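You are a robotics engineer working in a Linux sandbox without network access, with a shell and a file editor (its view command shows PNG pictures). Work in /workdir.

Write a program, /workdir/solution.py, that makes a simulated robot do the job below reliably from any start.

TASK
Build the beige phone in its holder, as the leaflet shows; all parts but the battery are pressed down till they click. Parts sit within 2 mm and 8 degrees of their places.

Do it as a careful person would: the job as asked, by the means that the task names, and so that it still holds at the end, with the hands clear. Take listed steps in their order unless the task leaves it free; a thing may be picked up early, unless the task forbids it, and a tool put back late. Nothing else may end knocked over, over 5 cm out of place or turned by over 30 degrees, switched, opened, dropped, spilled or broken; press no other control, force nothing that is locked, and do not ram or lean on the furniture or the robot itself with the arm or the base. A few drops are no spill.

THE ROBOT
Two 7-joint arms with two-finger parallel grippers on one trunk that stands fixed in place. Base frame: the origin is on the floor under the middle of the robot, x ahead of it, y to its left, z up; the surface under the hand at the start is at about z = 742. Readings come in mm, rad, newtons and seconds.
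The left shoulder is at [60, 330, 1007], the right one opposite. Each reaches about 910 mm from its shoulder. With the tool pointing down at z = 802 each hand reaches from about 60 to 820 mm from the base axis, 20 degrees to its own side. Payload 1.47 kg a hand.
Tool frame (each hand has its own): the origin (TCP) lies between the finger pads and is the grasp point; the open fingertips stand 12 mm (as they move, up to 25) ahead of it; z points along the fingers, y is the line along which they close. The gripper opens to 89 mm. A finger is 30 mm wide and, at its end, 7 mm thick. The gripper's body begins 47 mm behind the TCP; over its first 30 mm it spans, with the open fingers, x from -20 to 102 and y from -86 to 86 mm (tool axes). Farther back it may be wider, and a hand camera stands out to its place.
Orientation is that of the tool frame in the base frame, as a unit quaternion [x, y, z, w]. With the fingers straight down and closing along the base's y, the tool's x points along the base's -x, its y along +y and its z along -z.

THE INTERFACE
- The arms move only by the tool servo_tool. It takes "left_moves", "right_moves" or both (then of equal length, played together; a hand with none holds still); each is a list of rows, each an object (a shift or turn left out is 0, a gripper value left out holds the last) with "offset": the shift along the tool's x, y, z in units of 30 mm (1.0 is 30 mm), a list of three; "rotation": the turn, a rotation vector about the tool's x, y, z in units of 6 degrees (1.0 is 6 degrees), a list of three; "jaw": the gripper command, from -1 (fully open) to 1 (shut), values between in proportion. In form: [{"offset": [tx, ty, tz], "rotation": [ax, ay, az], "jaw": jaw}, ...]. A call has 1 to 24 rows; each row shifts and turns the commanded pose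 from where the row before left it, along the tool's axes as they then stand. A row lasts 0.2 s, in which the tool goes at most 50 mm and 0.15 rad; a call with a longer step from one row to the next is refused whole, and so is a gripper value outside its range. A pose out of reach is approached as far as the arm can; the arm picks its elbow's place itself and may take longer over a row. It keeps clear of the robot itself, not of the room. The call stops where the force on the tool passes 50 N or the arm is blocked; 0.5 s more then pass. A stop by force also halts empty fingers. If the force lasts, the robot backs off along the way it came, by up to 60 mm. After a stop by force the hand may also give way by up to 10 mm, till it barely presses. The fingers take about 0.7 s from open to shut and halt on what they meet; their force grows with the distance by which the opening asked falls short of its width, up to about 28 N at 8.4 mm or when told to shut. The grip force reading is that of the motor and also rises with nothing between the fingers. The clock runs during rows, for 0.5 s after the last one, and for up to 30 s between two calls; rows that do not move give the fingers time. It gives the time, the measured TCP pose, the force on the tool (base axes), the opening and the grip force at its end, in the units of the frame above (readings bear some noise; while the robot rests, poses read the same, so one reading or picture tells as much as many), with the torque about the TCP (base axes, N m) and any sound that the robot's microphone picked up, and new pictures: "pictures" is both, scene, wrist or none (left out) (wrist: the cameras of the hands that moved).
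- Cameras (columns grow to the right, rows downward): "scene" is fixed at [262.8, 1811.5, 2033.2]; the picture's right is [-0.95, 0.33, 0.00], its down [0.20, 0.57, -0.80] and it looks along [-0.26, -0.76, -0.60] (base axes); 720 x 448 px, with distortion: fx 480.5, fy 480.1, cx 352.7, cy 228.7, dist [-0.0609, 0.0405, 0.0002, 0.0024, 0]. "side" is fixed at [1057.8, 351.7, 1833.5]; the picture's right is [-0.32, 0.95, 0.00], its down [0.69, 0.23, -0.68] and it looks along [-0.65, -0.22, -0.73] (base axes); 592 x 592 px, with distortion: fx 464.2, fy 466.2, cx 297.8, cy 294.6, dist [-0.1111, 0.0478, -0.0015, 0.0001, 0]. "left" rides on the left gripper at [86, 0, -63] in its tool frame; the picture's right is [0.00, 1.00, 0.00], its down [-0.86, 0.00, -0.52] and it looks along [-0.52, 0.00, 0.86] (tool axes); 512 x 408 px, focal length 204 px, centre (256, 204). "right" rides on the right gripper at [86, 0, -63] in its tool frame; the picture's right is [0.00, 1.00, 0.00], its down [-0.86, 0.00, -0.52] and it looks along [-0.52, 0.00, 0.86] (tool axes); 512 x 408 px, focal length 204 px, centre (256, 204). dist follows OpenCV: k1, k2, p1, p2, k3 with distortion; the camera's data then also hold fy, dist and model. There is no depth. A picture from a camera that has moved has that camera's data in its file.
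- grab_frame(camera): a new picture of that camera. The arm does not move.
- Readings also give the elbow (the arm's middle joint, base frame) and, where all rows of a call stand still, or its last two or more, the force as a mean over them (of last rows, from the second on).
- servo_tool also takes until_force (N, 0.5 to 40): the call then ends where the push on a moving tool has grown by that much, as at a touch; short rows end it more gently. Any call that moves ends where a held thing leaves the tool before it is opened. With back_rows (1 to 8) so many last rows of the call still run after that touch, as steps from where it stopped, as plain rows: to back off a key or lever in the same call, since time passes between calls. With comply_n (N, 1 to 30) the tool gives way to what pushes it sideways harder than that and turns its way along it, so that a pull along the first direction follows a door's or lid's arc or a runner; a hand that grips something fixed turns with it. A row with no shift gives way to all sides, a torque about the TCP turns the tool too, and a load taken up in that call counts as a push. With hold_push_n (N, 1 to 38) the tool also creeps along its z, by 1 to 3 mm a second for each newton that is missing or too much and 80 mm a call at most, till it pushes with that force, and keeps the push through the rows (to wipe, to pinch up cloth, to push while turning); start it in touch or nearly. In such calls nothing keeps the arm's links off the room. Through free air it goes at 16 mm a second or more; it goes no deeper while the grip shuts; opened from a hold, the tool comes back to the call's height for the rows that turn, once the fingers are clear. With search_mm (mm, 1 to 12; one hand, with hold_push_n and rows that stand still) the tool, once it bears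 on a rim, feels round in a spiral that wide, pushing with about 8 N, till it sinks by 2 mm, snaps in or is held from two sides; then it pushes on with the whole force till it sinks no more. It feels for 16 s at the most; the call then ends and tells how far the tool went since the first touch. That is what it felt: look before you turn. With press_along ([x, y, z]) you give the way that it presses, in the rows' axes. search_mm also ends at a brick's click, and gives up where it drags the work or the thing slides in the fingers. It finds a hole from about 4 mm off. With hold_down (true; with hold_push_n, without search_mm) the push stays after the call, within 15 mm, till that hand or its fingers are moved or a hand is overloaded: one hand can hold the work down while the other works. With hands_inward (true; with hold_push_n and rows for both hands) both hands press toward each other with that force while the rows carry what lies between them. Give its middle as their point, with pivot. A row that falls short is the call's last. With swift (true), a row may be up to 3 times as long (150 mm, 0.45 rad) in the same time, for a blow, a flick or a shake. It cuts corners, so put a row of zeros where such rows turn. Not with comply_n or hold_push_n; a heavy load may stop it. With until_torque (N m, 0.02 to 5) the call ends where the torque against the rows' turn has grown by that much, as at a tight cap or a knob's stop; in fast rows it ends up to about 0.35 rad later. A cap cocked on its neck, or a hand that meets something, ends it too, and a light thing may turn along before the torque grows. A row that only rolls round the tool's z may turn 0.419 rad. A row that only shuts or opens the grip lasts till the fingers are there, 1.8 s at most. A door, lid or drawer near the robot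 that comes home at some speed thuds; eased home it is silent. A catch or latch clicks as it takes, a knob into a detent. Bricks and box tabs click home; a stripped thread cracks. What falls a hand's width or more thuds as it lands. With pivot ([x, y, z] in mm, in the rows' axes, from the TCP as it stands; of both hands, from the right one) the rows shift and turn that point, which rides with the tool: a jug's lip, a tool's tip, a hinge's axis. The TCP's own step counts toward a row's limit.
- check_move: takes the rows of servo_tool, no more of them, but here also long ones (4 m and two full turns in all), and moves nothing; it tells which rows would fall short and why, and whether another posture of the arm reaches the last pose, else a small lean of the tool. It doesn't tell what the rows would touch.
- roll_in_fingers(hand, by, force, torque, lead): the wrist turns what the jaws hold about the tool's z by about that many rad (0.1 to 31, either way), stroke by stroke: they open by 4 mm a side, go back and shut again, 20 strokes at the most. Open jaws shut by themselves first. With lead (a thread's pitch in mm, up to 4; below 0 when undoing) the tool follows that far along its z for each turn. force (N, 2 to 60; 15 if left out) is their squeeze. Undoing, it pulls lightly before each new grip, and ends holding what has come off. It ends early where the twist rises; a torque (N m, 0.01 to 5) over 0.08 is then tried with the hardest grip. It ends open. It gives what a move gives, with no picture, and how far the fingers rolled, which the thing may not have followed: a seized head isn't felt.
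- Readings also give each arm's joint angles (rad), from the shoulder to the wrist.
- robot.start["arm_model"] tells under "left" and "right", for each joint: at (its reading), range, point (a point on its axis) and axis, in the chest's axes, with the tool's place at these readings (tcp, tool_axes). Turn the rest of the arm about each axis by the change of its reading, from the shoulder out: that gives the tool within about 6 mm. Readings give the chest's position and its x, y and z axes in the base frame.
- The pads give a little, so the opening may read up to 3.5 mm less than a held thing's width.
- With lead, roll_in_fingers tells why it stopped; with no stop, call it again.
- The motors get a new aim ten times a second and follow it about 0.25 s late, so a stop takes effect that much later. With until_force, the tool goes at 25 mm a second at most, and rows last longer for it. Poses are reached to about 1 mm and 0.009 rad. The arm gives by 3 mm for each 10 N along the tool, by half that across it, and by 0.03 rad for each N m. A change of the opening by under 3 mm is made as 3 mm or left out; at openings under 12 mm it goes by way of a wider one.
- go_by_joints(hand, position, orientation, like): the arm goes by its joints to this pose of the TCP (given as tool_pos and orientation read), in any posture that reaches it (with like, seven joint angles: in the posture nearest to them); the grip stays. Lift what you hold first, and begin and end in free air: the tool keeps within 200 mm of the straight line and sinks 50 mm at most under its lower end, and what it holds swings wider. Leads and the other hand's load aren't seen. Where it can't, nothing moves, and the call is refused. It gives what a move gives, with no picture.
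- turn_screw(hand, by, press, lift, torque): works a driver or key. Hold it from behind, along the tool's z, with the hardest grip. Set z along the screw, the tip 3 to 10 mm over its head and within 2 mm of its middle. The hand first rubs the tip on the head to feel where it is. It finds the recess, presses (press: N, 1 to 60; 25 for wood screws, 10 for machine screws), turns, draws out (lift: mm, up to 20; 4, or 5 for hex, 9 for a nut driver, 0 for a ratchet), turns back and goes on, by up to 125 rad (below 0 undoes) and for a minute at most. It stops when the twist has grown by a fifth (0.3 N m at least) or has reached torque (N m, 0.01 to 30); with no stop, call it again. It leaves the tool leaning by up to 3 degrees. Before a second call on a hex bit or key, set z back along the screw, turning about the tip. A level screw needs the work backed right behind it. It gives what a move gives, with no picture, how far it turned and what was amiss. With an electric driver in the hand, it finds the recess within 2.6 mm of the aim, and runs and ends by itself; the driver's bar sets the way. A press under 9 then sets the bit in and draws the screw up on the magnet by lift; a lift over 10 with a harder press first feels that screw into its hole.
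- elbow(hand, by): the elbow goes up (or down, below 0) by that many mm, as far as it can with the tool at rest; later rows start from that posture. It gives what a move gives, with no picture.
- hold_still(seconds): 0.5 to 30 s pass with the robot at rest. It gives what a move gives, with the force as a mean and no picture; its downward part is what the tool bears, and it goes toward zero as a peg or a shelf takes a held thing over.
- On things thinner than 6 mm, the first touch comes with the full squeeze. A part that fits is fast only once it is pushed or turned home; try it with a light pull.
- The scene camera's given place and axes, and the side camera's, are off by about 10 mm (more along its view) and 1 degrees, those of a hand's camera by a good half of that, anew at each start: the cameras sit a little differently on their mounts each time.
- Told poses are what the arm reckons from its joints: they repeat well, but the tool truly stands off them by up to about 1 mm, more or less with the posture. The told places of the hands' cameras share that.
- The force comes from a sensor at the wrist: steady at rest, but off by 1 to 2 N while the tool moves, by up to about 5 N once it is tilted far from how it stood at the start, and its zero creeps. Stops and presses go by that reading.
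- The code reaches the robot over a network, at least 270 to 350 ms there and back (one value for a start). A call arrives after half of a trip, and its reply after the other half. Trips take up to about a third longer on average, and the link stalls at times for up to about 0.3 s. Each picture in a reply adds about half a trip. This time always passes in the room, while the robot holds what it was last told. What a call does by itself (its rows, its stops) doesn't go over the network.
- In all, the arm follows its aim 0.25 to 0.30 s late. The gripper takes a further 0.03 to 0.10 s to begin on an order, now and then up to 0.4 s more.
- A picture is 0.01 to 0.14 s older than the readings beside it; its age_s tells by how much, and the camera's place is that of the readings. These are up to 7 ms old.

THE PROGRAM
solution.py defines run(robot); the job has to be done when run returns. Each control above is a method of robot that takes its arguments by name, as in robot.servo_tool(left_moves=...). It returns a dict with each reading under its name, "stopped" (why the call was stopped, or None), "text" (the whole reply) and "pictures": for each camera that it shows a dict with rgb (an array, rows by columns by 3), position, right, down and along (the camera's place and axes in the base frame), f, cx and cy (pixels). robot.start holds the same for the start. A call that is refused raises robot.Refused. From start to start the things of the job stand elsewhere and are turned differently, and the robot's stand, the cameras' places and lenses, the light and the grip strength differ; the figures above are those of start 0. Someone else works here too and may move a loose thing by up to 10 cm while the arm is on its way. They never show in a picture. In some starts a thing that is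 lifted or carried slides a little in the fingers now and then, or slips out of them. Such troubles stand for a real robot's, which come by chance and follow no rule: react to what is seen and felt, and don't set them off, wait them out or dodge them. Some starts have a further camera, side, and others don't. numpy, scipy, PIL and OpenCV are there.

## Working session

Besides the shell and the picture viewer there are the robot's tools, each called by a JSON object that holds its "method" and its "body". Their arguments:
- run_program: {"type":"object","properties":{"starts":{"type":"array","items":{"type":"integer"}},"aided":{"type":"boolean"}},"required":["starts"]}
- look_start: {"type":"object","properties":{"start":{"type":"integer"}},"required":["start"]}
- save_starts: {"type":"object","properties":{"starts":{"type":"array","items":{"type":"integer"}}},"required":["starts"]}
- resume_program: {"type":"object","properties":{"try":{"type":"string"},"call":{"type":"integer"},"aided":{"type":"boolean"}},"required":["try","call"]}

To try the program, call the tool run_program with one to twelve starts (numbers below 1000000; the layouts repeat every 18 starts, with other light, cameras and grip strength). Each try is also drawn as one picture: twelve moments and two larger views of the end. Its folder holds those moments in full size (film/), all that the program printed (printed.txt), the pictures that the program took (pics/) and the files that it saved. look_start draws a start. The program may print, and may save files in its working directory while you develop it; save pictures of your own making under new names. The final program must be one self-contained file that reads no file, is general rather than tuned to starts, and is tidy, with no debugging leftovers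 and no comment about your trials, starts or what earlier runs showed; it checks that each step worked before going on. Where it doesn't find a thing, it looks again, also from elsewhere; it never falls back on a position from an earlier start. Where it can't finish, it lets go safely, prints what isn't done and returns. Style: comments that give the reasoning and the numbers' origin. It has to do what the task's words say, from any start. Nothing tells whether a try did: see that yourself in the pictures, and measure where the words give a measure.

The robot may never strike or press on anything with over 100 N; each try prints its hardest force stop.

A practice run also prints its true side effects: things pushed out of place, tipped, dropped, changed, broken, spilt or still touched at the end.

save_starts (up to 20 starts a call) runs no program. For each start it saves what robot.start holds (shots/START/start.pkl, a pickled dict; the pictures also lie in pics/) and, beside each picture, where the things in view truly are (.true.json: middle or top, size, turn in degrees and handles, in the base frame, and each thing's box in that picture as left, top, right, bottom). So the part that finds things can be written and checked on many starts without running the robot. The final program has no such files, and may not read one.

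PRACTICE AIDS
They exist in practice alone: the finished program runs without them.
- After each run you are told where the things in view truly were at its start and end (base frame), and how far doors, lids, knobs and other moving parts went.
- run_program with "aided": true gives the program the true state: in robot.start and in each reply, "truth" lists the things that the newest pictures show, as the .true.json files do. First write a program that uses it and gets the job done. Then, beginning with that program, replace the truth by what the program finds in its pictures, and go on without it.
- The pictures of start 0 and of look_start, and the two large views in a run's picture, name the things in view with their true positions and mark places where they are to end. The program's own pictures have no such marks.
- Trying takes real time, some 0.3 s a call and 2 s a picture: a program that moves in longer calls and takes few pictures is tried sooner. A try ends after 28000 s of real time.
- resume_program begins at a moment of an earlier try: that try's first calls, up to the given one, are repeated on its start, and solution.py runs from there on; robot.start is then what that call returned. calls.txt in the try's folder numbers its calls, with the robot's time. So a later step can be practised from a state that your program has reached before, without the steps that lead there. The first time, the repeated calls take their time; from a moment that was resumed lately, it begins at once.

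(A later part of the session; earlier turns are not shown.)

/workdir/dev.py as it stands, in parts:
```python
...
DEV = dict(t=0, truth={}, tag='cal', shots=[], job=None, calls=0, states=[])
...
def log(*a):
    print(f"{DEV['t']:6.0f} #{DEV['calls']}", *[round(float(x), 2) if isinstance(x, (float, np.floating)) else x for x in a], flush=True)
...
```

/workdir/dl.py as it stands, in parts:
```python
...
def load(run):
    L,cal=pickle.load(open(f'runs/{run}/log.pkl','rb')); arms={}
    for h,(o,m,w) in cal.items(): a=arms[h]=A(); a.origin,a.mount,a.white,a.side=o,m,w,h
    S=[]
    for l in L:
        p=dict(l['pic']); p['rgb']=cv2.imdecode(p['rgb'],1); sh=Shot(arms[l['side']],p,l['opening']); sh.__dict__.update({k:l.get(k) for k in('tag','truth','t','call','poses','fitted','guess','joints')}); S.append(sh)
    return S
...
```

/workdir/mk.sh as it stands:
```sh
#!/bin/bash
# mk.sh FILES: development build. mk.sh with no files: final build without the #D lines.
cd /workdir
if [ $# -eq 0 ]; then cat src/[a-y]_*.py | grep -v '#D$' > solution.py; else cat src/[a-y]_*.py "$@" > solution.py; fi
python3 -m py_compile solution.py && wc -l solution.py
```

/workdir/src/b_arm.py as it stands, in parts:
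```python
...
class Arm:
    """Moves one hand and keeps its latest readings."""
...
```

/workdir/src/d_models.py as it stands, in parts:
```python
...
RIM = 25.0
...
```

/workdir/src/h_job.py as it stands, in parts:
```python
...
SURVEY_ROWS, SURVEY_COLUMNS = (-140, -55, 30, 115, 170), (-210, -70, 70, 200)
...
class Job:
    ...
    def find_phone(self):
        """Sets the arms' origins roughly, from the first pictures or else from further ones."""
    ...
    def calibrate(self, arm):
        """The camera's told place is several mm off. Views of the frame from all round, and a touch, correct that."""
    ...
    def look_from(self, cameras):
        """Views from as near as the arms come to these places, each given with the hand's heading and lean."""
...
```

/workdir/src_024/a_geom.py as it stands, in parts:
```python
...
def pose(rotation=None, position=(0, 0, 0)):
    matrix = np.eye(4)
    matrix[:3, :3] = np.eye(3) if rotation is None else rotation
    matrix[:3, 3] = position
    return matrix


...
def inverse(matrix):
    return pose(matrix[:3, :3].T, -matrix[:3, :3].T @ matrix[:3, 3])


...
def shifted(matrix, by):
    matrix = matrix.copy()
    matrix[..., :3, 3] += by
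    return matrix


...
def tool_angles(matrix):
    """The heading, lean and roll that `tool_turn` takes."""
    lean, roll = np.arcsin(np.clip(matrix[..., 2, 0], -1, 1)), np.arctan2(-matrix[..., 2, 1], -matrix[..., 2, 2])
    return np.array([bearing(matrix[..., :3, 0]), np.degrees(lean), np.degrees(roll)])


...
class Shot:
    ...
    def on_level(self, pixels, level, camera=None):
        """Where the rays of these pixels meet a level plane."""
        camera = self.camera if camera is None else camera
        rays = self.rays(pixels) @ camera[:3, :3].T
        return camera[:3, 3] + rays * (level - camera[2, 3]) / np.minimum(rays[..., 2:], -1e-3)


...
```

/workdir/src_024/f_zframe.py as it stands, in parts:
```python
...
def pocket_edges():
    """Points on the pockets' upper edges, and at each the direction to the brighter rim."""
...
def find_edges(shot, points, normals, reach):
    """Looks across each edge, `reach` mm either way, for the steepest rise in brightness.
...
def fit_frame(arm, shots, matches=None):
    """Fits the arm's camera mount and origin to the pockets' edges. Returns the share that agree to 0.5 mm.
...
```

```bash
cd /workdir; cat > exp_bias.py <<'E'
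REC=[]
_look=Arm.look
def look(self):
    a=self.tool_in_base.copy()
    shot=_look(self); r=DEV['reply']; s=self.side
    rd=pose(Rotation.from_quat(r[s+'_orientation']).as_matrix(), r[s+'_tool_pos'])
    d=inverse(shot.tool_in_base)@rd
    np.set_printoptions(precision=2)
    log('BIAS', s, 'base', rd[:3,3]-shot.tool_in_base[:3,3], 'tool', d[:3,3], 'rot', Rotation.from_matrix(d[:3,:3]).as_rotvec(degrees=True), 'since', rd[:3,3]-a[:3,3], 'ang', tool_angles(rd).round())
    REC.append((s, rd, shot.tool_in_base, r[s+'_joint angles'], r['time_s']))
    pickle.dump((REC, self.robot.start['arm_model'], self.robot.start['chest position'], self.robot.start['chest axes']), open('bias.pkl','wb'))
    return shot
Arm.look=look
def do(self):
    self.find_phone()
    for arm in self.arms:
        self.calibrate(arm)
        for _ in range(3): arm.look()
    print(DEV['reply']['text'])
    self.look_from(((x, y, 130), 90, 10) for i, x in enumerate(SURVEY_COLUMNS) for y in SURVEY_ROWS[::(-1) ** i])
Job.do=do
E
./mk.sh dev.py exp_bias.py
```

```text
2111 solution.py
```

{"method": "run_program", "body": {"starts": [120,15,114]}}

```text
start 120: the program ran to its end; ended at 217 s after 106 calls; force stops 0; side effects: none; picture: runs/029_start120/film.png
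truly, at the start (base frame, mm): new battery middle [666.0, 119.0, 752.0], turned -96.0 degrees; new main board middle [599.0, -204.0, 749.0], turned -97.0 degrees; port board middle [636.0, -70.0, 744.0], turned -80.0 degrees; earpiece middle [586.0, -135.0, 745.0], turned -83.0 degrees; main camera middle [417.0, 107.0, 749.0], turned 75.0 degrees; wide camera middle [489.0, -71.0, 745.0], turned -68.0 degrees; headphone socket middle [460.0, -105.0, 752.0], turned -90.0 degrees; vibration motor middle [393.0, -76.0, 744.0], turned -155.0 degrees; speaker box middle [418.0, -3.0, 745.0], turned -102.0 degrees; flex cable middle [522.0, 119.0, 747.0], turned -118.0 degrees; upper cover middle [401.0, 269.0, 745.0], turned -121.0 degrees; lower cover middle [419.0, 140.0, 747.0], turned -68.0 degrees; back shell middle [601.0, 215.0, 751.0], turned -90.0 degrees; camera window middle [429.0, 41.0, 751.0], turned -102.0 degrees; charger board middle [465.0, 360.0, 757.0], turned -90.0 degrees; contact frame middle [555.0, 360.0, 748.0], turned -90.0 degrees
truly, at the end (base frame, mm): new battery middle [666.0, 119.0, 752.0], turned -96.0 degrees; port board middle [636.0, -70.0, 744.0], turned -80.0 degrees; wide camera middle [489.0, -71.0, 745.0], turned -68.0 degrees; headphone socket middle [460.0, -105.0, 752.0], turned -90.0 degrees; vibration motor middle [393.0, -76.0, 744.0], turned -155.0 degrees; speaker box middle [418.0, -3.0, 745.0], turned -102.0 degrees; flex cable middle [522.0, 119.0, 747.0], turned -118.0 degrees; upper cover middle [401.0, 269.0, 745.0], turned -121.0 degrees; lower cover middle [419.0, 140.0, 747.0], turned -68.0 degrees; back shell middle [601.0, 215.0, 751.0], turned -90.0 degrees; camera window middle [429.0, 41.0, 751.0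], turned -102.0 degrees; dust stopper middle [460.0, 460.0, 750.0], turned -90.0 degrees; charger board middle [465.0, 360.0, 757.0], turned -90.0 degrees; dust stopper middle [460.0, 520.0, 750.0], turned -90.0 degrees; contact frame middle [555.0, 360.0, 748.0], turned -90.0 degrees; lithium cell middle [560.0, 595.0, 774.0], turned 110.0 degrees
left: ['port board', 'main board', 'front camera', 'earpiece', 'wide camera', 'main camera', 'speaker box', 'headphone socket', 'vibration motor', 'battery', 'flex cable', 'lower cover', 'upper cover', 'back shell', 'camera window'] 217

start 15: the program ran to its end; ended at 212 s after 104 calls; force stops 0; side effects: none; picture: runs/029_start15/film.png
truly, at the start (base frame, mm): new battery middle [803.0, 67.0, 752.0], turned -135.0 degrees; new main board middle [548.0, -116.0, 744.0], turned -129.0 degrees; port board middle [716.0, -93.0, 744.0], turned -115.0 degrees; earpiece middle [533.0, -20.0, 745.0], turned -139.0 degrees; main camera middle [631.0, -25.0, 746.0], turned 136.0 degrees; wide camera middle [553.0, 61.0, 745.0], turned 88.0 degrees; headphone socket middle [498.0, 60.0, 752.0], turned -135.0 degrees; vibration motor middle [388.0, 65.0, 744.0], turned -158.0 degrees; speaker box middle [481.0, 106.0, 745.0], turned -140.0 degrees; flex cable middle [715.0, 127.0, 745.0], turned 55.0 degrees; upper cover middle [465.0, 6.0, 746.0], turned -43.0 degrees; lower cover middle [644.0, 289.0, 743.0], turned -73.0 degrees; back shell middle [851.0, 144.0, 751.0], turned 48.0 degrees; camera window middle [620.0, 205.0, 747.0], turned -115.0 degrees
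truly, at the end (base frame, mm): new battery middle [803.0, 67.0, 752.0], turned -135.0 degrees; new main board middle [548.0, -116.0, 744.0], turned -129.0 degrees; port board middle [716.0, -93.0, 744.0], turned -115.0 degrees; wide camera middle [553.0, 61.0, 745.0], turned 88.0 degrees; headphone socket middle [498.0, 60.0, 752.0], turned -135.0 degrees; vibration motor middle [388.0, 65.0, 744.0], turned -158.0 degrees; speaker box middle [481.0, 106.0, 745.0], turned -140.0 degrees; flex cable middle [715.0, 127.0, 745.0], turned 55.0 degrees; upper cover middle [465.0, 6.0, 746.0], turned -43.0 degrees; lower cover middle [644.0, 289.0, 743.0], turned -73.0 degrees; back shell middle [851.0, 144.0, 751.0], turned 48.0 degrees; camera window middle [620.0, 205.0, 747.0], turned -115.0 degrees
left: ['port board', 'main board', 'front camera', 'earpiece', 'wide camera', 'main camera', 'speaker box', 'headphone socket', 'vibration motor', 'battery', 'flex cable', 'lower cover', 'upper cover', 'back shell', 'camera window'] 212

start 114: the program ran to its end; ended at 194 s after 95 calls; force stops 0; side effects: none; picture: runs/029_start114/film.png
truly, at the start (base frame, mm): new battery middle [695.0, 37.0, 752.0], turned -135.0 degrees; new main board middle [514.0, -197.0, 744.0], turned -140.0 degrees; port board middle [449.0, -89.0, 744.0], turned -163.0 degrees; earpiece middle [412.0, -45.0, 745.0], turned -151.0 degrees; main camera middle [695.0, -94.0, 744.0], turned -135.0 degrees; wide camera middle [400.0, 66.0, 745.0], turned -25.0 degrees; headphone socket middle [392.0, 25.0, 752.0], turned -135.0 degrees; vibration motor middle [539.0, 207.0, 752.0], turned 13.0 degrees; speaker box middle [450.0, 102.0, 749.0], turned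 -127.0 degrees; flex cable middle [628.0, 133.0, 745.0], turned -139.0 degrees; upper cover middle [638.0, 304.0, 745.0], turned 168.0 degrees; lower cover middle [527.0, 195.0, 747.0], turned -135.0 degrees; back shell middle [730.0, 136.0, 751.0], turned 53.0 degrees; camera window middle [471.0, 146.0, 751.0], turned -140.0 degrees; leaflet middle [754.0, -206.0, 873.0], turned -140.0 degrees
truly, at the end (base frame, mm): new battery middle [695.0, 37.0, 752.0], turned -135.0 degrees; new main board middle [514.0, -197.0, 744.0], turned -140.0 degrees; port board middle [449.0, -89.0, 744.0], turned -163.0 degrees; earpiece middle [412.0, -45.0, 745.0], turned -151.0 degrees; wide camera middle [400.0, 66.0, 745.0], turned -25.0 degrees; headphone socket middle [392.0, 25.0, 752.0], turned -135.0 degrees; vibration motor middle [539.0, 207.0, 752.0], turned 13.0 degrees; speaker box middle [450.0, 102.0, 749.0], turned -127.0 degrees; flex cable middle [628.0, 133.0, 745.0], turned -139.0 degrees; upper cover middle [638.0, 304.0, 745.0], turned 168.0 degrees; lower cover middle [527.0, 195.0, 747.0], turned -135.0 degrees; back shell middle [730.0, 136.0, 751.0], turned 53.0 degrees; camera window middle [471.0, 146.0, 751.0], turned -140.0 degrees
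left: ['port board', 'main board', 'front camera', 'earpiece', 'wide camera', 'main camera', 'speaker box', 'headphone socket', 'vibration motor', 'battery', 'flex cable', 'lower cover', 'upper cover', 'back shell', 'camera window'] 194
```

```bash
cd /workdir; grep "BIAS\|touch " runs/029_start120/out.txt | cut -c1-190; grep -v "BIAS\|SHORT" runs/029_start120/out.txt | sed -n 1,40p | cut -c1-600
```

```text
    23 #6 BIAS left base [ 0.08  0.04 -0.52] tool [-0.09 -0.01  0.52] rot [-0.02  0.01  0.02] since [ 0.   0.  -0.2] ang [-151.   -0.    0.]
    28 #8 BIAS left base [ 0.12  0.24 -0.7 ] tool [-0.49 -0.15  0.54] rot [-0.09  0.09  0.11] since [0.5 0.5 0.1] ang [-81.  25.  -0.]
    33 #10 BIAS left base [ 0.06  0.18 -0.45] tool [-0.04 -0.18  0.45] rot [0.01 0.06 0.02] since [-0.3  0.  -0.3] ang [-31.   0.  -0.]
    37 #13 BIAS left base [ 0.25 -0.1  -0.45] tool [ 0.27 -0.05  0.45] rot [-0.01  0.06  0.02] since [0.  0.1 0. ] ang [-31.   0.  -0.]
    42 #15 BIAS left base [ 0.12  0.09 -0.48] tool [-0.07 -0.02  0.5 ] rot [-0.02 -0.04 -0.01] since [ 0.5  0.5 -0.4] ang [29. 25. -0.]
    47 #17 BIAS left base [ 0.1  -0.37 -0.36] tool [-0.37  0.11  0.36] rot [-0.02 -0.04  0.09] since [-0.3  1.   0.2] ang [89. -0.  0.]
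    57 #21 BIAS left base [ 0.06 -0.24 -0.49] tool [-0.22  0.12  0.49] rot [-0.04  0.01  0.11] since [-0.1  0.   0. ] ang [75.  0. -0.]
    59 #22 touch left 0.19 [165.   0.  -0.]
    60 #23 BIAS left base [ 0.1  -0.44 -0.1 ] tool [-0.4   0.21  0.1 ] rot [-0.04  0.02  0.09] since [-0.1  0.  -0.2] ang [75.  0. -0.]
    61 #24 BIAS left base [ 0.1  -0.44 -0.1 ] tool [-0.4   0.21  0.1 ] rot [-0.03  0.02  0.09] since [ 0.1  -0.44 -0.  ] ang [75.  0. -0.]
    63 #25 BIAS left base [ 0.1  -0.34 -0.1 ] tool [-0.3   0.18  0.1 ] rot [-0.03  0.02  0.09] since [ 0.1  -0.34 -0.1 ] ang [75.  0. -0.]
    75 #29 BIAS right base [-0.72  0.06  3.4 ] tool [ 0.67 -0.28 -3.4 ] rot [0.01 0.06 0.04] since [-0.9 -0.2  0.5] ang [154.   0.   0.]
    81 #32 BIAS right base [ 0.75 -0.38  3.58] tool [ 1.24  0.81 -3.37] rot [-0.08  0.01  0.08] since [0.1 0.  0.3] ang [84. 25. -0.]
    87 #35 BIAS right base [2.17 0.69 3.07] tool [ 2.19  0.64 -3.07] rot [-0.04 -0.08 -0.01] since [0.  0.1 0.1] ang [34. -0. -0.]
    92 #38 BIAS right base [2.04 0.5  3.11] tool [ 1.98  0.74 -3.1 ] rot [-0.02  0.01 -0.  ] since [0.1 0.  0. ] ang [34.  0. -0.]
    98 #41 BIAS right base [ 0.91 -0.77  3.48] tool [ 2.53  0.29 -2.65] rot [-0.17  0.04  0.14] since [0.  0.  0.1] ang [-26.  25.  -0.]
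   104 #44 BIAS right base [ 0.81 -2.25  3.36] tool [ 2.3  -0.67 -3.36] rot [-0.07  0.03  0.04] since [-0.1 -0.1  0.1] ang [-86.   0.   0.]
   113 #48 BIAS right base [ 1.23 -2.13  3.17] tool [ 2.38 -0.66 -3.16] rot [ 0.06 -0.    0.01] since [0.1 0.1 0. ] ang [-75.   0.   0.]
   114 #49 touch right -3.29 [15.  0. -0.]
   116 #50 BIAS right base [ 1.27 -2.34  3.28] tool [ 2.59 -0.65 -3.27] rot [ 0.06 -0.01 -0.03] since [0.1 0.  0. ] ang [-75.   0.   0.]
   117 #51 BIAS right base [ 1.27 -2.34  3.28] tool [ 2.59 -0.64 -3.27] rot [ 0.05 -0.01 -0.02] since [ 1.27 -2.34  3.28] ang [-75.   0.   0.]
   118 #52 BIAS right base [ 1.26 -2.34  3.28] tool [ 2.59 -0.63 -3.27] rot [ 0.05 -0.01 -0.03] since [ 1.27 -2.34  3.28] ang [-75.   0.   0.]
   126 #55 BIAS right base [ 1.78 -0.54  3.55] tool [ 2.37  0.54 -3.18] rot [-0.01  0.01  0.05] since [-0.1  0.1  0.2] ang [-0. 10. -0.]
   132 #58 BIAS right base [ 1.77 -0.38  3.45] tool [ 2.35  0.36 -3.09] rot [-0.04 -0.04  0.05] since [-0.2  0.  -0.1] ang [-0. 10.  0.]
   136 #61 BIAS right base [ 1.71 -0.47  3.41] tool [ 2.28  0.46 -3.06] rot [-0.03  0.03  0.04] since [0.  0.3 0.1] ang [-0. 10.  0.]
   140 #64 BIAS right base [ 1.59 -0.27  3.35] tool [ 1.96  0.8  -3.05] rot [-0.05 -0.06  0.1 ] since [ 0.5 -0.3 -0.3] ang [20. 10. -0.]
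   145 #67 BIAS right base [ 1.69 -0.26  3.44] tool [ 2.08  0.81 -3.12] rot [-0.07 -0.07  0.02] since [0.2 0.1 0.3] ang [20. 10.  0.]
   151 #70 BIAS right base [ 1.53 -0.44  3.61] tool [ 2.12  0.43 -3.3 ] rot [-0.01 -0.04  0.07] since [0.  0.1 0. ] ang [-0. 10.  0.]
   155 #73 BIAS right base [ 1.69 -0.38  3.54] tool [ 2.27  0.41 -3.2 ] rot [-0.02 -0.03  0.04] since [0.1 0.  0.1] ang [ 0. 10. -0.]
   159 #76 BIAS right base [ 1.56 -0.57  3.68] tool [ 2.17  0.55 -3.36] rot [-0.04 -0.01  0.07] since [0.1 0.  1.3] ang [-0. 10.  0.]
   164 #79 BIAS right base [ 1.65 -0.33  3.48] tool [ 2.22  0.31 -3.15] rot [-0.11 -0.06  0.01] since [0.2 0.3 0.2] ang [-0. 10.  0.]
   174 #83 BIAS left base [ 0.13  0.08 -0.6 ] tool [ 0.03 -0.07  0.61] rot [-0.01  0.01  0.07] since [ 0.1 -0.5  0.2] ang [-0. 10.  0.]
   177 #85 BIAS left base [-0.07  0.11 -0.1 ] tool [-0.08 -0.11  0.09] rot [-0.1  -0.07  0.02] since [-0.4  0.1  0.2] ang [ 0. 10. -0.]
   180 #87 BIAS left base [ 0.37 -0.11 -0.62] tool [0.2  0.23 0.66] rot [-0.06 -0.05  0.06] since [-0.2  0.   0.2] ang [20. 10.  0.]
   183 #89 BIAS left base [-0.01  0.17 -0.54] tool [-0.04 -0.16  0.54] rot [-0.02 -0.02 -0.01] since [-0.3  0.   0.4] ang [20. 10. -0.]
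   186 #91 BIAS left base [ 0.05  0.16 -0.51] tool [ 0.01 -0.13  0.52] rot [-0.05 -0.09  0.09] since [0.3 0.1 0.3] ang [20. 10.  0.]
   191 #94 BIAS left base [-0.01 -0.05 -0.53] tool [-0.09  0.05  0.52] rot [-0.07  0.01  0.01] since [-0.1  0.   0.2] ang [-20.  10.  -0.]
   194 #96 BIAS left base [-0.1   0.06 -0.53] tool [-0.21 -0.03  0.5 ] rot [-0.06  0.01  0.01] since [-0.2  0.   0. ] ang [-20.  10.  -0.]
   197 #98 BIAS left base [ 0.18 -0.07 -0.75] tool [0.05 0.07 0.77] rot [ 0.01 -0.04  0.05] since [0.4 0.1 0. ] ang [-0. 10.  0.]
   200 #100 BIAS left base [-0.05 -0.29 -0.52] tool [-0.14  0.29  0.5 ] rot [ 0.03 -0.06  0.03] since [ 0.1 -0.1  0.1] ang [-0. 10.  0.]
   206 #103 BIAS left base [-0.13  0.05 -0.47] tool [-0.25 -0.07  0.41] rot [0.02 0.02 0.02] since [-0.3  0.1 -0.4] ang [ 0. 16. -3.]
   212 #105 BIAS left base [-0.08 -0.04 -0.4 ] tool [-0.14  0.03  0.38] rot [-0.03 -0.04 -0.  ] since [-1.4 -0.1 -0.2] ang [ 0. 10. -0.]
     0 #0 phone 0.54 [579.5  17.    0. ] -92.0
    12 #2 park right 1.14 [ 14. -39. -25. 141. -16.  76.   9.]
    16 #3 unwind left [ 34.   6.  -3. 124.   0.  50.  -0.]
    47 #17 cal left [-3.76 -0.6  -5.64 -0.39 -0.05 -0.54  7.53  4.98  1.99] 0.1
    47 #17 share 1.0 [0.65, 0.61, 0.57, 0.6, 0.58, 0.62]
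    59 #22 touch left 0.19 [165.   0.  -0.]
    59 #22 cal left [-0.    0.17 -0.16  0.04  0.   -0.   -0.   -0.01 -0.  ] 0.1
    67 #26 park left 1.03 [ 35. -47. -39. 140. -27.  81.  20.]
    69 #27 unwind right [ 34.   6.  -0. 125.   0.  49.   0.]
   104 #44 cal right [  1.64  -1.13 -17.63  -0.12   0.35   0.31   6.96   4.76   2.09] 0.1
   104 #44 share 0.98 [0.44, 0.47, 0.65, 0.52, 0.53, 0.61]
   114 #49 touch right -3.29 [15.  0. -0.]
   114 #49 cal right [-0.65 -4.72  1.76 -1.54  0.22  0.28  0.    0.02 -0.22] 0.2
time_s: 118.4
left_tool_pos: [350.5, 419.5, 1006.8]
left_orientation: [0.996, 0.088, -0.002, 0.002]
left_force: [0.2, 0.1, 0.0]
left_mean force: [0.18, 0.07, 0.07]
left_torque: [-0.02, 0.03, 0.0]
left_gripper_width: 88.9
left_finger_force: 0.1
left_joint angles: [0.606, -0.812, -0.675, 2.431, -0.471, 1.421, 0.354]
left_elbow: [-73.1, 462.0, 1238.8]
right_tool_pos: [573.0, 9.9, 804.8]
right_orientation: [0.791, -0.611, 0.002, -0.001]
right_force: [-0.1, -0.2, -0.1]
right_mean force: [-0.1, -0.25, -0.11]
right_torque: [0.04, 0.01, -0.01]
right_gripper_width: 0.0
right_finger_force: 22.4
right_joint angles: [1.014, 0.752, -0.552, 1.559, 0.449, 0.958, 1.639]
right_elbow: [206.0, -146.9, 1189.9]
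right joints allow a turn about the tool's z of: [1.571, -5.411]
chest position: [0.2, -0.2, 1007.1]
chest axes: [[1.0, 0.0, 0.0], [0.0, 1.0, 0.0], [0.0, 0.0, 1.0]]
   167 #80 park right 3.62 [ 33. -46. -37. 139. -26.  81.  19.]
   170 #81 unwind left [ 36.   6.  -5. 125.   1.  49.  -1.]
   217 #106 park left 1.57 [ 28. -44. -35. 140. -24.  79.  16.]
   217 #106 END cpu 12.5
```

```bash
cd /workdir; for s in 15 114; do grep "BIAS right\|touch \| cal " runs/029_start$s/out.txt | cut -c1-190 | sed 's/ rot .*\] since/ since/; s/  */ /g'; done; cat src/f_zframe.py
```

```text
 45 #15 cal left [ -1.69 5.33 1.48 -0.12 0.07 -0.25 -16.32 7.29 1. ] 0.1
 56 #20 touch left -0.18 [-150. 0. -0.]
 56 #20 cal left [-0.02 -0.16 0.15 -0.03 0.01 0.01 -0.01 0.01 -0.01] 0.1
 76 #28 BIAS right base [ 2.48 -0.06 1.68] tool [-2.23 1.08 -1.69] since [0. 0. 0.] ang [153. 0. 0.]
 84 #31 BIAS right base [-0.45 -2.01 0.26] tool [-1.74 -0.19 -1.11] since [0. 0.1 0.1] ang [83. 25. -0.]
 89 #34 BIAS right base [-1.94 -0.69 1.5 ] tool [-2.01 -0.44 -1.5 ] since [0. 0. 0.] ang [32. 0. -0.]
 94 #37 BIAS right base [-2.07 -0.61 2. ] tool [-2.07 -0.6 -2. ] since [ 0. -0.1 0. ] ang [33. 0. -0.]
 100 #40 BIAS right base [-2.83 2.12 0.27] tool [-3.05 -0.58 -1.73] since [ 0. -0.2 0. ] ang [-27. 25. -0.]
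 106 #43 BIAS right base [-0.41 3.34 1.41] tool [-3.35 0.27 -1.41] since [0. 0.1 0.1] ang [-88. 0. 0.]
 106 #43 cal right [ 0.32 9.88 3.49 -0.27 0.36 0.17 -15.37 7.57 0.85] 0.1
 116 #47 BIAS right base [-1.69 2.89 1.69] tool [-3.36 0.05 -1.66] since [0.1 0. 0. ] ang [-60. -0. -0.]
 117 #48 touch right -2.28 [75. 0. -0.]
 117 #48 cal right [-0.05 -2.56 1.36 -0.8 0.01 -0.14 -0. -0.07 0.19] 0.2
 119 #49 BIAS right base [-1.63 2.82 1.49] tool [-3.27 0.03 -1.47] since [-0.1 0.1 -0.2] ang [-60. -0. -0.]
 120 #50 BIAS right base [-1.63 2.82 1.49] tool [-3.27 0.03 -1.47] since [-1.63 2.82 1.59] ang [-60. -0. -0.]
 121 #51 BIAS right base [-1.63 2.82 1.49] tool [-3.27 0.03 -1.47] since [-1.63 2.82 1.49] ang [-60. -0. -0.]
 127 #54 BIAS right base [-2.29 2.83 1.06] tool [-3.38 -0.38 -1.67] since [ 0. 0. -0.1] ang [-45. 10. 0.]
 132 #57 BIAS right base [-2.11 2.63 1.17] tool [-3.1 -0.37 -1.74] since [ 0. 0. -0.1] ang [-45. 10. 0.]
 136 #60 BIAS right base [-2.16 2.56 1.05] tool [-3.1 -0.29 -1.61] since [-0.1 0. 0. ] ang [-45. 10. 0.]
 141 #63 BIAS right base [-2.12 2.69 1.12] tool [-3.16 -0.4 -1.69] since [-0.1 0.1 0.2] ang [-45. 10. -0.]
 145 #66 BIAS right base [-2.1 2.8 1.21] tool [-3.2 -0.49 -1.8 ] since [-0.1 0. 0.1] ang [-45. 10. -0.]
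 149 #69 BIAS right base [-2.37 2.48 1.23] tool [-3.17 -0.07 -1.79] since [-0.1 -0.2 0. ] ang [-45. 10. -0.]
 154 #72 BIAS right base [-2.28 2.58 1.16] tool [-3.18 -0.23 -1.75] since [0. 0. 0.] ang [-45. 10. -0.]
 45 #16 cal left [-4.95 0.83 5.59 0.41 -0.06 0.29 5.49 -3.01 1.01] 0.1
 54 #20 touch left 0.07 [-150. 0. -0.]
 54 #20 cal left [ 0. 0.05 -0.06 0.01 -0. -0. 0. -0. 0. ] 0.1
 71 #27 BIAS right base [-0.18 0.86 0.49] tool [ 0.53 0.7 -0.49] since [-0.2 0. 0.1] ang [155. 0. -0.]
 76 #29 BIAS right base [0.11 0.86 0.09] tool [0.82 0.04 0.29] since [ 0.2 -0.4 -0.1] ang [85. 25. -0.]
 80 #31 BIAS right base [-0.21 0.99 0.02] tool [ 0.38 -0.93 -0.02] since [-0.7 0.3 -0.3] ang [35. 0. 0.]
 83 #33 BIAS right base [-0.09 0.91 0.03] tool [ 0.44 -0.8 -0.03] since [ 0.5 -0.7 -0.4] ang [35. -0. 0.]
 90 #36 BIAS right base [-0.11 0.99 0.2 ] tool [-0.39 -0.85 -0.41] since [0. 0. 0.] ang [-26. 25. -0.]
 94 #38 BIAS right base [-0.32 0.83 0.02] tool [-0.85 0.24 -0.02] since [-0.3 0.1 -0.3] ang [-85. 0. -0.]
 94 #38 cal right [ 3.48 -2.84 8.39 -0.78 0.33 -0.19 5.86 -2.44 0.99] 0.1
 104 #42 BIAS right base [-0.14 1.25 0.16] tool [-1.16 -0.5 -0.16] since [0.1 0. 0. ] ang [-60. -0. 0.]
 106 #43 touch right 0.15 [75. 0. -0.]
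 106 #43 cal right [ 0. 0.12 -0.12 0.03 -0. 0. 0.01 -0. -0. ] 0.1
 107 #44 BIAS right base [-0.29 0.83 0.17] tool [-0.86 -0.16 -0.17] since [ 0.1 -0.1 0.1] ang [-60. -0. 0.]
 108 #45 BIAS right base [-0.29 0.83 0.17] tool [-0.86 -0.16 -0.17] since [-0.29 0.83 0.17] ang [-60. -0. 0.]
 109 #46 BIAS right base [-0.29 0.82 0.17] tool [-0.86 -0.16 -0.16] since [-0.29 0.83 0.17] ang [-60. -0. 0.]
 116 #49 BIAS right base [-0.03 0.95 0.24] tool [-0.64 -0.65 -0.35] since [-0.1 -0.3 -0.3] ang [-45. 10. 0.]
 118 #51 BIAS right base [0.07 1.16 0.14] tool [-0.73 -0.87 -0.27] since [-0.3 0. -0.8] ang [-45. 10. 0.]
 125 #54 BIAS right base [-0.05 1.01 0.12] tool [-0.72 -0.68 -0.25] since [0. 0.1 0.2] ang [-45. 10. -0.]
 128 #56 BIAS right base [0.06 1.01 0.21] tool [-0.62 -0.76 -0.33] since [-0.4 0.2 0. ] ang [-45. 10. -0.]
 131 #58 BIAS right base [0.07 0.96 0.14] tool [-0.6 -0.73 -0.24] since [-0.2 0.2 0. ] ang [-45. 10. 0.]
 134 #60 BIAS right base [-0.05 0.87 0.13] tool [-0.62 -0.58 -0.24] since [ 0.4 -0.4 -0.2] ang [-45. 10. 0.]
 139 #63 BIAS right base [-0.05 0.93 0.19] tool [-0.65 -0.62 -0.31] since [ 0. -0.2 0.2] ang [-45. 10. 0.]
 142 #65 BIAS right base [-0.05 1.04 0.1 ] tool [-0.74 -0.7 -0.23] since [ 0.5 -0.1 0. ] ang [-45. 10. 0.]
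 145 #67 BIAS right base [-0.04 1.31 0.12] tool [-0.92 -0.9 -0.28] since [-0.1 0. 0. ] ang [-45. 10. 0.]
 148 #69 BIAS right base [-0.27 1. 0.02] tool [-0.88 -0.51 -0.18] since [0.2 0.2 0.5] ang [-45. 10. 0.]
# ---------------------------------------------------------------------------------------------
# Finding the phone's frame, and calibrating a hand's camera on the edges of its pockets
# ---------------------------------------------------------------------------------------------
POCKET_PLAY = 0.6  # a pocket is this much wider than its part
POCKETS = [(9, 46, 44, 31), (1.5, -63, 24, 18), (14.5, 69.5, 16, 8), (-5.5, 69.5, 8, 8), (-24, 65, 14, 14),
           (-24, 44.5, 11, 11), (-17, -65, 7, 14), (-27.5, -59.5, 9, 9), (23.2, -61.5, 14, 17), (-0.5, -11, 58, 76)]


def clear_of_hand(shot):
    """1 for the pixels that the hand does not hide, else 0."""
    depth = draw(shot, [(hand_shape(shot.opening), shot.tool)])[1]
    return cv2.resize((depth > 1000).astype(np.uint8), shot.rgb.shape[1::-1], interpolation=cv2.INTER_NEAREST)


def find_mat(shots):
    """The middle of the largest blue patch at table height in front of the robot, or None."""
    grid = level_grid((600, 0), 600, 5.0, 0.0)
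    blue = np.zeros(grid.shape[:2], np.uint8)
    for shot in shots:
        blue |= sample(is_mat_blue(shot.rgb).astype(np.uint8), shot.pixels(grid))
    count, labels, stats, _ = cv2.connectedComponentsWithStats(blue)
    if count < 2 or stats[1:, cv2.CC_STAT_AREA].max() < 800:  # an eighth of the mat
        return None
    patch = grid[labels == 1 + stats[1:, cv2.CC_STAT_AREA].argmax()]
    return cv2.minAreaRect(patch[:, :2].astype(np.float32))[0]


def match_frame(shot, near, half, turns, scales):
    """Slides a drawing of the frame over the shot, seen from above. Returns the best score, pose and scale."""
    grid = level_grid(near, half + 110, 1.0, RIM)
    # The least of the three colours is high on the grey frame, and low on the black holder and the blue mat.
    view = sample(shot.rgb.min(2).astype(np.float32) * clear_of_hand(shot), shot.pixels(grid))
    drawing = np.zeros((441, 441), np.float32)  # two pixels a millimetre
    for (x, y, width, length), shade in [((0, 0, 71, 154), 1.0)] + [(pocket, 0.6) for pocket in POCKETS]:
        drawing[round(220 + 2 * y - length):round(221 + 2 * y + length),
                round(220 + 2 * x - width):round(221 + 2 * x + width)] = shade
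    drawing = cv2.GaussianBlur(drawing, (0, 0), 1.5)

    def detail(image):
        return image - 0.8 * cv2.GaussianBlur(image, (0, 0), 6)

    grain = np.indices(view.shape).sum(0) % 2  # keeps the correlation defined where nothing is in view
    view, best = detail(view + grain.astype(np.float32)), (-1.0, None, 1.0)
    for angle, scale in zip(*combinations(turns, scales)):
        warp = cv2.getRotationMatrix2D((220, 220), -float(angle), scale / 2)
        warp[:, 2] -= 110
        scores = cv2.matchTemplate(view, detail(cv2.warpAffine(drawing, warp, (221, 221))), cv2.TM_CCOEFF_NORMED)
        row, column = np.unravel_index(scores.argmax(), scores.shape)
        if scores[row, column] > best[0]:
            best = (scores[row, column], pose(turn('z', angle), grid[row + 110, column + 110] * (1, 1, 0)), scale)
    return best


def pocket_edges():
    """Points on the pockets' upper edges, and at each the direction to the brighter rim."""
    points, normals = [], []
    for pocket in np.array(POCKETS):
        middle, half = pocket[:2], (pocket[2:] + POCKET_PLAY) / 2
        for normal in np.array([(1, 0), (-1, 0), (0, 1), (0, -1)]):
            along = normal[::-1]
            length = abs(along @ half) - 1.5
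            for offset in np.linspace(-length, length, int(length) + 1):
                points.append([*(middle + normal * half + along * offset), RIM])
                normals.append([*normal, 0])
    return np.array(points), np.array(normals, float)


def find_edges(shot, points, normals, reach):
    """Looks across each edge, `reach` mm either way, for the steepest rise in brightness.

    Returns which edges were in view, which were found, and their pixels."""
    step, span = 0.1, 8
    offsets = np.arange(-reach - step * span / 2, reach + step * span / 2 + 0.01, step)
    pixels = shot.pixels(points[:, None] + normals[:, None] * offsets[:, None])
    grey = cv2.cvtColor(shot.rgb, cv2.COLOR_RGB2GRAY).astype(np.float32)
    profile = np.log(np.maximum(sample(grey, pixels, cv2.INTER_CUBIC), 0) + 10)
    rise = profile[:, span:] - profile[:, :-span]
    best = rise.argmax(1)
    in_view = sample(cv2.erode(clear_of_hand(shot), np.ones((9, 9), np.uint8)), pixels).min(1) > 0
    found = in_view & (rise.max(1) > 0.05) & (best > 0) & (best < rise.shape[1] - 1)
    return in_view, found, pixels[np.arange(len(points)), best + span // 2]


def fit_frame(arm, shots, matches=None):
    """Fits the arm's camera mount and origin to the pockets' edges. Returns the share that agree to 0.5 mm.

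    The origin keeps its height: it cannot be told from the camera's, and is set by touch. `matches` give a first guess."""
    points, normals = pocket_edges()
    first_origin, first_mount = arm.origin, arm.mount

    def apply(values):
        arm.mount = first_mount @ pose(turn('xyz', *values[3:6]), values[:3])
        arm.origin = first_origin @ pose(turn('z', values[8]), (*values[6:8], 0))

    def misses():
        return np.concatenate([((shot.on_level(pixels[found], RIM) - points[found]) * normals[found]).sum(1)
                               for shot, (_, found, pixels) in zip(shots, edges)])

    def residuals(values):
        apply(values)
        # Weak pulls toward the first guess settle what these shots leave open.
        return np.r_[misses(), values[:3] / 10, values[3:6]]

    values = np.zeros(9)
    if matches:
        every = np.ones(len(points), bool)
        edges = [(every, every, shot.pixels(carry(frame, points * (scale, scale, 1))))
                 for shot, (_, frame, scale) in zip(shots, matches)]
    else:
        edges = [find_edges(shot, points, normals, 1.0) for shot in shots]
    for reach in (2.5, 1.5, 1.0, 1.0) if matches else (1.0, 1.0):
        values = least_squares(residuals, values, loss='soft_l1', f_scale=reach / 5).x
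        apply(values)
        edges = [find_edges(shot, points, normals, reach) for shot in shots]
    log('cal', arm.side, values, np.median(np.abs(misses())))  #D
    return (np.abs(misses()) < 0.5).sum() / max(sum(in_view.sum() for in_view, _, _ in edges), 100)


def white_balance(shots):
    """The factors for red, green and blue that make the frame grey."""
    colours = np.concatenate([
        shot.rgb[::2, ::2][draw(shot, [(BENCH, np.eye(4)), (hand_shape(shot.opening), shot.tool)])[0]
                           == PAINT_NAMES.index('frame')] for shot in shots]).astype(np.float32)
    return np.median(colours[:, 1:2] / np.maximum(colours, 1), 0)
```

```bash
cd /workdir; cat dl.py; cat fake.py | head -70; cat ed.py
```

```text
"""Loads the dev log of a run: shots with the job's state."""
from fake import *
class A: pass
def load(run):
    L,cal=pickle.load(open(f'runs/{run}/log.pkl','rb')); arms={}
    for h,(o,m,w) in cal.items(): a=arms[h]=A(); a.origin,a.mount,a.white,a.side=o,m,w,h
    S=[]
    for l in L:
        p=dict(l['pic']); p['rgb']=cv2.imdecode(p['rgb'],1); sh=Shot(arms[l['side']],p,l['opening']); sh.__dict__.update({k:l.get(k) for k in('tag','truth','t','call','poses','fitted','guess','joints')}); S.append(sh)
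    return S
PARTS={p.name:p for p in leaflet()}
def true_pose(sh,n):
    t=sh.truth[n]; P=inverse(sh.arm.origin)@pose(turn('z',t['yaw']),t['centre']); P[2,3]-=PARTS[n].size[2]/2; return P
def crop(sh,c,things=(),half=22,px=240,gam=.7):
    import copy
    c=np.array(c,float); p=sh.pixels(c); r=half*204/max(carry(inverse(sh.camera),c)[2],1); h=px/2; k=h/r
    M=np.array([[k,0,h-k*p[0]],[0,k,h-k*p[1]]]); b=copy.copy(sh)
    b.rgb=np.clip(255*(cv2.warpAffine(sh.rgb,M,(px,px),flags=cv2.INTER_CUBIC)/255.)**gam,0,255).astype(np.uint8); b.focal=sh.focal*k; b.centre=sh.centre*k+M[:,2]
    if not things: return b.rgb
    pt,dp=draw(b,things,None,1); e=(pt!=np.roll(pt,1,0))|(pt!=np.roll(pt,1,1)); im=b.rgb.copy(); im[e]=(255,0,255); return im
def sheet(ims,cols=4,name='v/a.png'):
    ims=list(ims)
    while len(ims)%cols: ims.append(ims[0]*0)
    cv2.imwrite(name,np.vstack([np.hstack(ims[i:i+cols]) for i in range(0,len(ims),cols)])[...,::-1])
"""Offline check of the planner: parts at the poses found in run 009, no pictures."""
import pickle,sys,time,glob
exec(compile(open('/workdir/solution.py').read(),'solution.py','exec'))
cv2.setNumThreads(1)
class R:
    class Refused(Exception): pass
def bare(s):
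    R.start=pickle.load(open(f'shots/{s}/start.pkl','rb')); job=Job(R); log_job(job)
    ph=pickle.load(open('v/phones.pkl','rb'))[s]
    for a in job.arms: a.origin=shifted(ph,-25*UP)
    return job
def setup(s):
    job=bare(s)
    cl={**{n:(P,) for n,P in pickle.load(open(f'v/known{s}.pkl','rb')).items()},**pickle.load(open(f'v/close{s}.pkl','rb'))}
    for p in job.parts: p.pose=cl[p.name][0]
    if s==4: p=job.parts[2]; p.pose=pose(turn('z',-46),(-48.5,-147.2,0))
    if s==7: job.parts[2].pose=pose(turn('z',12),(38.9,39.5,8))
    return job
def drop(job,p,P):
    """crude rest pose: lowest centre over small tilts"""
    H=Heights(job.things(p),BARE_BENCH); c=carry(P,p.middle); pts=p.fine.hull
    def seat(Rs):
        Q=poses_of(Rs,c-Rs@p.middle); return shifted(Q,-H.gaps(Q,pts)[:,None]*UP)
    best=seat(np.array([P[:3,:3],p.laid_flat(P)[:3,:3]])); best=best[(best[:,:3,:3]@p.middle+best[:,:3,3])[:,2].argmin()]
    for st in np.geomspace(.12,.01,14):
        Q=np.r_[best[None],seat(Rotation.from_rotvec(RANDOM.normal(size=(24,3))*st*(1,1,0)).as_matrix()@best[:3,:3])]
        h=(Q[:,:3,:3]@p.middle+Q[:,:3,3])[:,2]; h[0]-=.01; best=Q[h.argmin()]
    return best
def play(job,quiet=False):
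    out=[]
    def do(p,m):
        if not quiet: log_move(p,m)
        if not m.to_place:
            G=m.goal
            if m.width is None and not p.small and tilt_of(G)>60: G=pose(turn('z',bearing(G[:3,1])-90),G[:3,3])
            p.pose=drop(job,p,p.laid_flat(G) if m.width else G); p.detours+=1
        hist.append(('P' if m.to_place else 'M' if m.width else 'S')+f'{m.cost:.0f}'+('' if p is part else f'({p.name})'))
    job.look_closely=lambda p:True; job.carry_out=do
    for part in job.parts:
        p=part; t0=time.time(); hist=[]; P0=p.pose
        for k in range(9):
            m=job.plan(p)
            if m.cost>12+3*p.detours and job.make_room(p): continue
            if m.arm is None: hist.append('NONE'); break
            do(p,m)
            if m.to_place: break
        else: hist.append('LOOP')
        if len(hist)>1 or not m.to_place or m.cost>5: out.append(f"{p.name} {P0[:3,3].round()} y{bearing(P0[:3,0]):.0f} t{tilt_of(P0):.0f}: {' '.join(hist)} [{time.time()-t0:.0f}s]")
        p.pose,p.fitted=p.seat,True
    return out
def at_state(run,name,k=0):
    """The job as it was at the k-th step for this part."""
    st=[s for s in pickle.load(open(f'runs/{run}/states.pkl','rb')) if [n for n,v in s['parts'].items() if not v[1]][0]==name][k]
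    R.start=pickle.load(open(f'shots/{int(run.split("start")[1])%18}/start.pkl','rb')); job=Job(R); log_job(job)
    for a in job.arms: a.origin,a.mount,a.white=st['arms'][a.side]
    for p in job.parts: p.pose,p.fitted,p.trust,p.detours=st['parts'][p.name]
    return job,[p for p in job.parts if p.name==name][0]
if __name__=='__main__':
  log0=log; log=lambda *a:None
  for s in map(int,sys.argv[1:]):
    print('---',s,*play(setup(s),True),sep='\n  ',flush=True)
def sub(f,a,b,n=1):
    f='/workdir/src/'+f+'.py'; s=open(f).read(); assert s.count(a)>=1,(f,a); assert n!=1 or s.count(a)==1,('many',f,a); open(f,'w').write(s.replace(a,b))
def between(f,a,b,new):
    """replaces from the start of a up to the start of b (or the end if b is None)"""
    f='/workdir/src/'+f+'.py'; s=open(f).read(); assert s.count(a)==1,(f,a,s.count(a)); i=s.index(a); j=len(s) if b is None else s.index(b,i+1); open(f,'w').write(s[:i]+new+s[j:])
```

```bash
cd /workdir; export OMP_NUM_THREADS=1 OPENBLAS_NUM_THREADS=1; ./mk.sh dev.py; cat > t61.py <<'E'
from dl import *
np.set_printoptions(precision=2)
for s in (120,15,114):
    run=f'029_start{s}'; S=load(run); REC=pickle.load(open(f'runs/{run}/bias.pkl','rb'))[0]
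    for side in ('left','right'):
        idx=[i for i,sh in enumerate(S) if sh.arm.side==side][:6]; shots=[S[i] for i in idx]; arm=shots[0].arm
        o0,m0=arm.origin.copy(),arm.mount.copy()
        for mode in ('camera','reading'):
            arm.origin,arm.mount=o0.copy(),m0.copy()
            if mode=='reading':
                d=np.mean([(inverse(REC[i][2])@REC[i][1])[:3,3] for i in idx],0)
                for i in idx: S[i].tool_in_base=pose(S[i].tool_in_base[:3,:3],REC[i][1][:3,3])
                arm.mount=shifted(arm.mount,-d)
            import io,contextlib
            with contextlib.redirect_stdout(io.StringIO()):
                for _ in range(3): sh=fit_frame(arm,shots)
            points,normals=pocket_edges(); edges=[find_edges(x,points,normals,1.0) for x in shots]
            M=[((x.on_level(px[f],RIM)-points[f])*normals[f]).sum(1) for x,(_,f,px) in zip(shots,edges)]
            print(s,side,mode,round(sh,3),'med',np.median(np.abs(np.concatenate(M))).round(3),'rms',np.sqrt(np.mean(np.concatenate(M).clip(-.6,.6)**2)).round(3),'mount',arm.mount[:3,3],'origin',arm.origin[:3,3])
E
python3 t61.py
```

```text
2090 solution.py
120 left camera 0.996 med 0.1 rms 0.165 mount [ 89.37  -3.77 -67.75] origin [584.21   9.3  742.19]
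120 left reading 0.997 med 0.1 rms 0.154 mount [ 89.54  -3.81 -68.21] origin [584.32   9.27 742.19]
120 right camera 0.824 med 0.199 rms 0.225 mount [ 96.09   1.55 -74.14] origin [583.99   9.74 738.71]
120 right reading 0.774 med 0.101 rms 0.247 mount [ 94.06   1.79 -71.2 ] origin [584.81   9.23 738.71]
15 left camera 0.981 med 0.101 rms 0.21 mount [ 80.73  -1.71 -64.28] origin [667.32  52.59 741.82]
15 left reading 0.974 med 0.101 rms 0.198 mount [ 80.83  -2.24 -64.97] origin [667.12  52.81 741.82]
15 right camera 0.802 med 0.2 rms 0.32 mount [ 76.88   0.3  -62.68] origin [666.86  51.85 739.72]
15 right reading 0.808 med 0.2 rms 0.305 mount [ 78.87   0.03 -61.15] origin [666.87  52.77 739.72]
114 left camera 0.994 med 0.1 rms 0.141 mount [ 82.39  -4.94 -58.72] origin [561.46  17.85 742.07]
114 left reading 0.995 med 0.1 rms 0.136 mount [ 82.58  -5.02 -59.47] origin [561.39  17.89 742.07]
114 right camera 0.992 med 0.1 rms 0.153 mount [ 84.04   3.49 -54.52] origin [561.59  17.18 742.15]
114 right reading 0.98 med 0.1 rms 0.187 mount [ 83.93   3.39 -54.58] origin [561.49  18.12 742.15]
```

```bash
cd /workdir; export OMP_NUM_THREADS=1 OPENBLAS_NUM_THREADS=1; sed -i "s/for mode in ('camera','reading'):/for mode in ('camera','reading','all'):/; s/            import io,contextlib/            if mode=='all':\n                for i in idx: S[i].tool_in_base=REC[i][1]\n                arm.mount=shifted(arm.mount,-d)\n            if mode!='camera': arm.origin[2,3]=742.1\n            import io,contextlib/; s/range(3): sh=fit/range(6): sh=fit/" t61.py; python3 t61.py; grep -n CAMERA_MOUNT src/*
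```

```text
120 left camera 0.995 med 0.1 rms 0.164 mount [ 89.36  -3.78 -67.75] origin [584.21   9.3  742.19]
120 left reading 0.998 med 0.1 rms 0.149 mount [ 89.56  -3.81 -68.1 ] origin [584.32   9.27 742.1 ]
120 left all 0.998 med 0.1 rms 0.154 mount [ 89.56  -3.8  -68.11] origin [584.32   9.26 742.1 ]
120 right camera 0.829 med 0.199 rms 0.213 mount [ 95.91   1.59 -74.18] origin [583.96   9.75 738.71]
120 right reading 0.991 med 0.1 rms 0.17 mount [ 94.12   1.81 -74.62] origin [584.8    9.33 742.1 ]
120 right all 0.986 med 0.1 rms 0.185 mount [ 94.03   1.88 -74.65] origin [584.74   9.31 742.1 ]
15 left camera 0.981 med 0.101 rms 0.209 mount [ 80.71  -1.7  -64.28] origin [667.31  52.59 741.82]
15 left reading 0.978 med 0.101 rms 0.199 mount [ 80.75  -2.22 -65.3 ] origin [667.09  52.82 742.1 ]
15 left all 0.973 med 0.1 rms 0.204 mount [ 80.86  -2.17 -65.22] origin [667.1   52.82 742.1 ]
15 right camera 0.815 med 0.2 rms 0.311 mount [ 76.76   0.27 -62.72] origin [666.86  51.88 739.72]
15 right reading 0.982 med 0.1 rms 0.206 mount [ 78.15   0.11 -63.63] origin [666.75  52.67 742.1 ]
15 right all 0.944 med 0.1 rms 0.237 mount [ 78.18   0.29 -63.61] origin [666.73  52.6  742.1 ]
114 left camera 0.994 med 0.1 rms 0.141 mount [ 82.38  -4.94 -58.72] origin [561.46  17.85 742.07]
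114 left reading 0.997 med 0.1 rms 0.136 mount [ 82.57  -5.01 -59.51] origin [561.39  17.89 742.1 ]
114 left all 0.995 med 0.1 rms 0.153 mount [ 82.51  -5.01 -59.56] origin [561.44  17.83 742.1 ]
114 right camera 0.992 med 0.1 rms 0.153 mount [ 84.05   3.49 -54.52] origin [561.59  17.18 742.15]
114 right reading 0.981 med 0.1 rms 0.189 mount [ 83.94   3.38 -54.53] origin [561.49  18.12 742.1 ]
114 right all 0.986 med 0.1 rms 0.177 mount [ 84.09   3.48 -54.3 ] origin [561.53  18.12 742.1 ]
src/a_geom.py:100:CAMERA_MOUNT = pose(np.array([[0, 1, 0], [-0.8558, 0, -0.5173], [-0.5173, 0, 0.8558]]).T, (86, 0, -63))
src/a_geom.py:121:        self.tool_in_base = pose(axes.as_matrix(), picture['position']) @ inverse(CAMERA_MOUNT)
src/b_arm.py:33:        self.mount = CAMERA_MOUNT                       # the camera's pose in the tool
```

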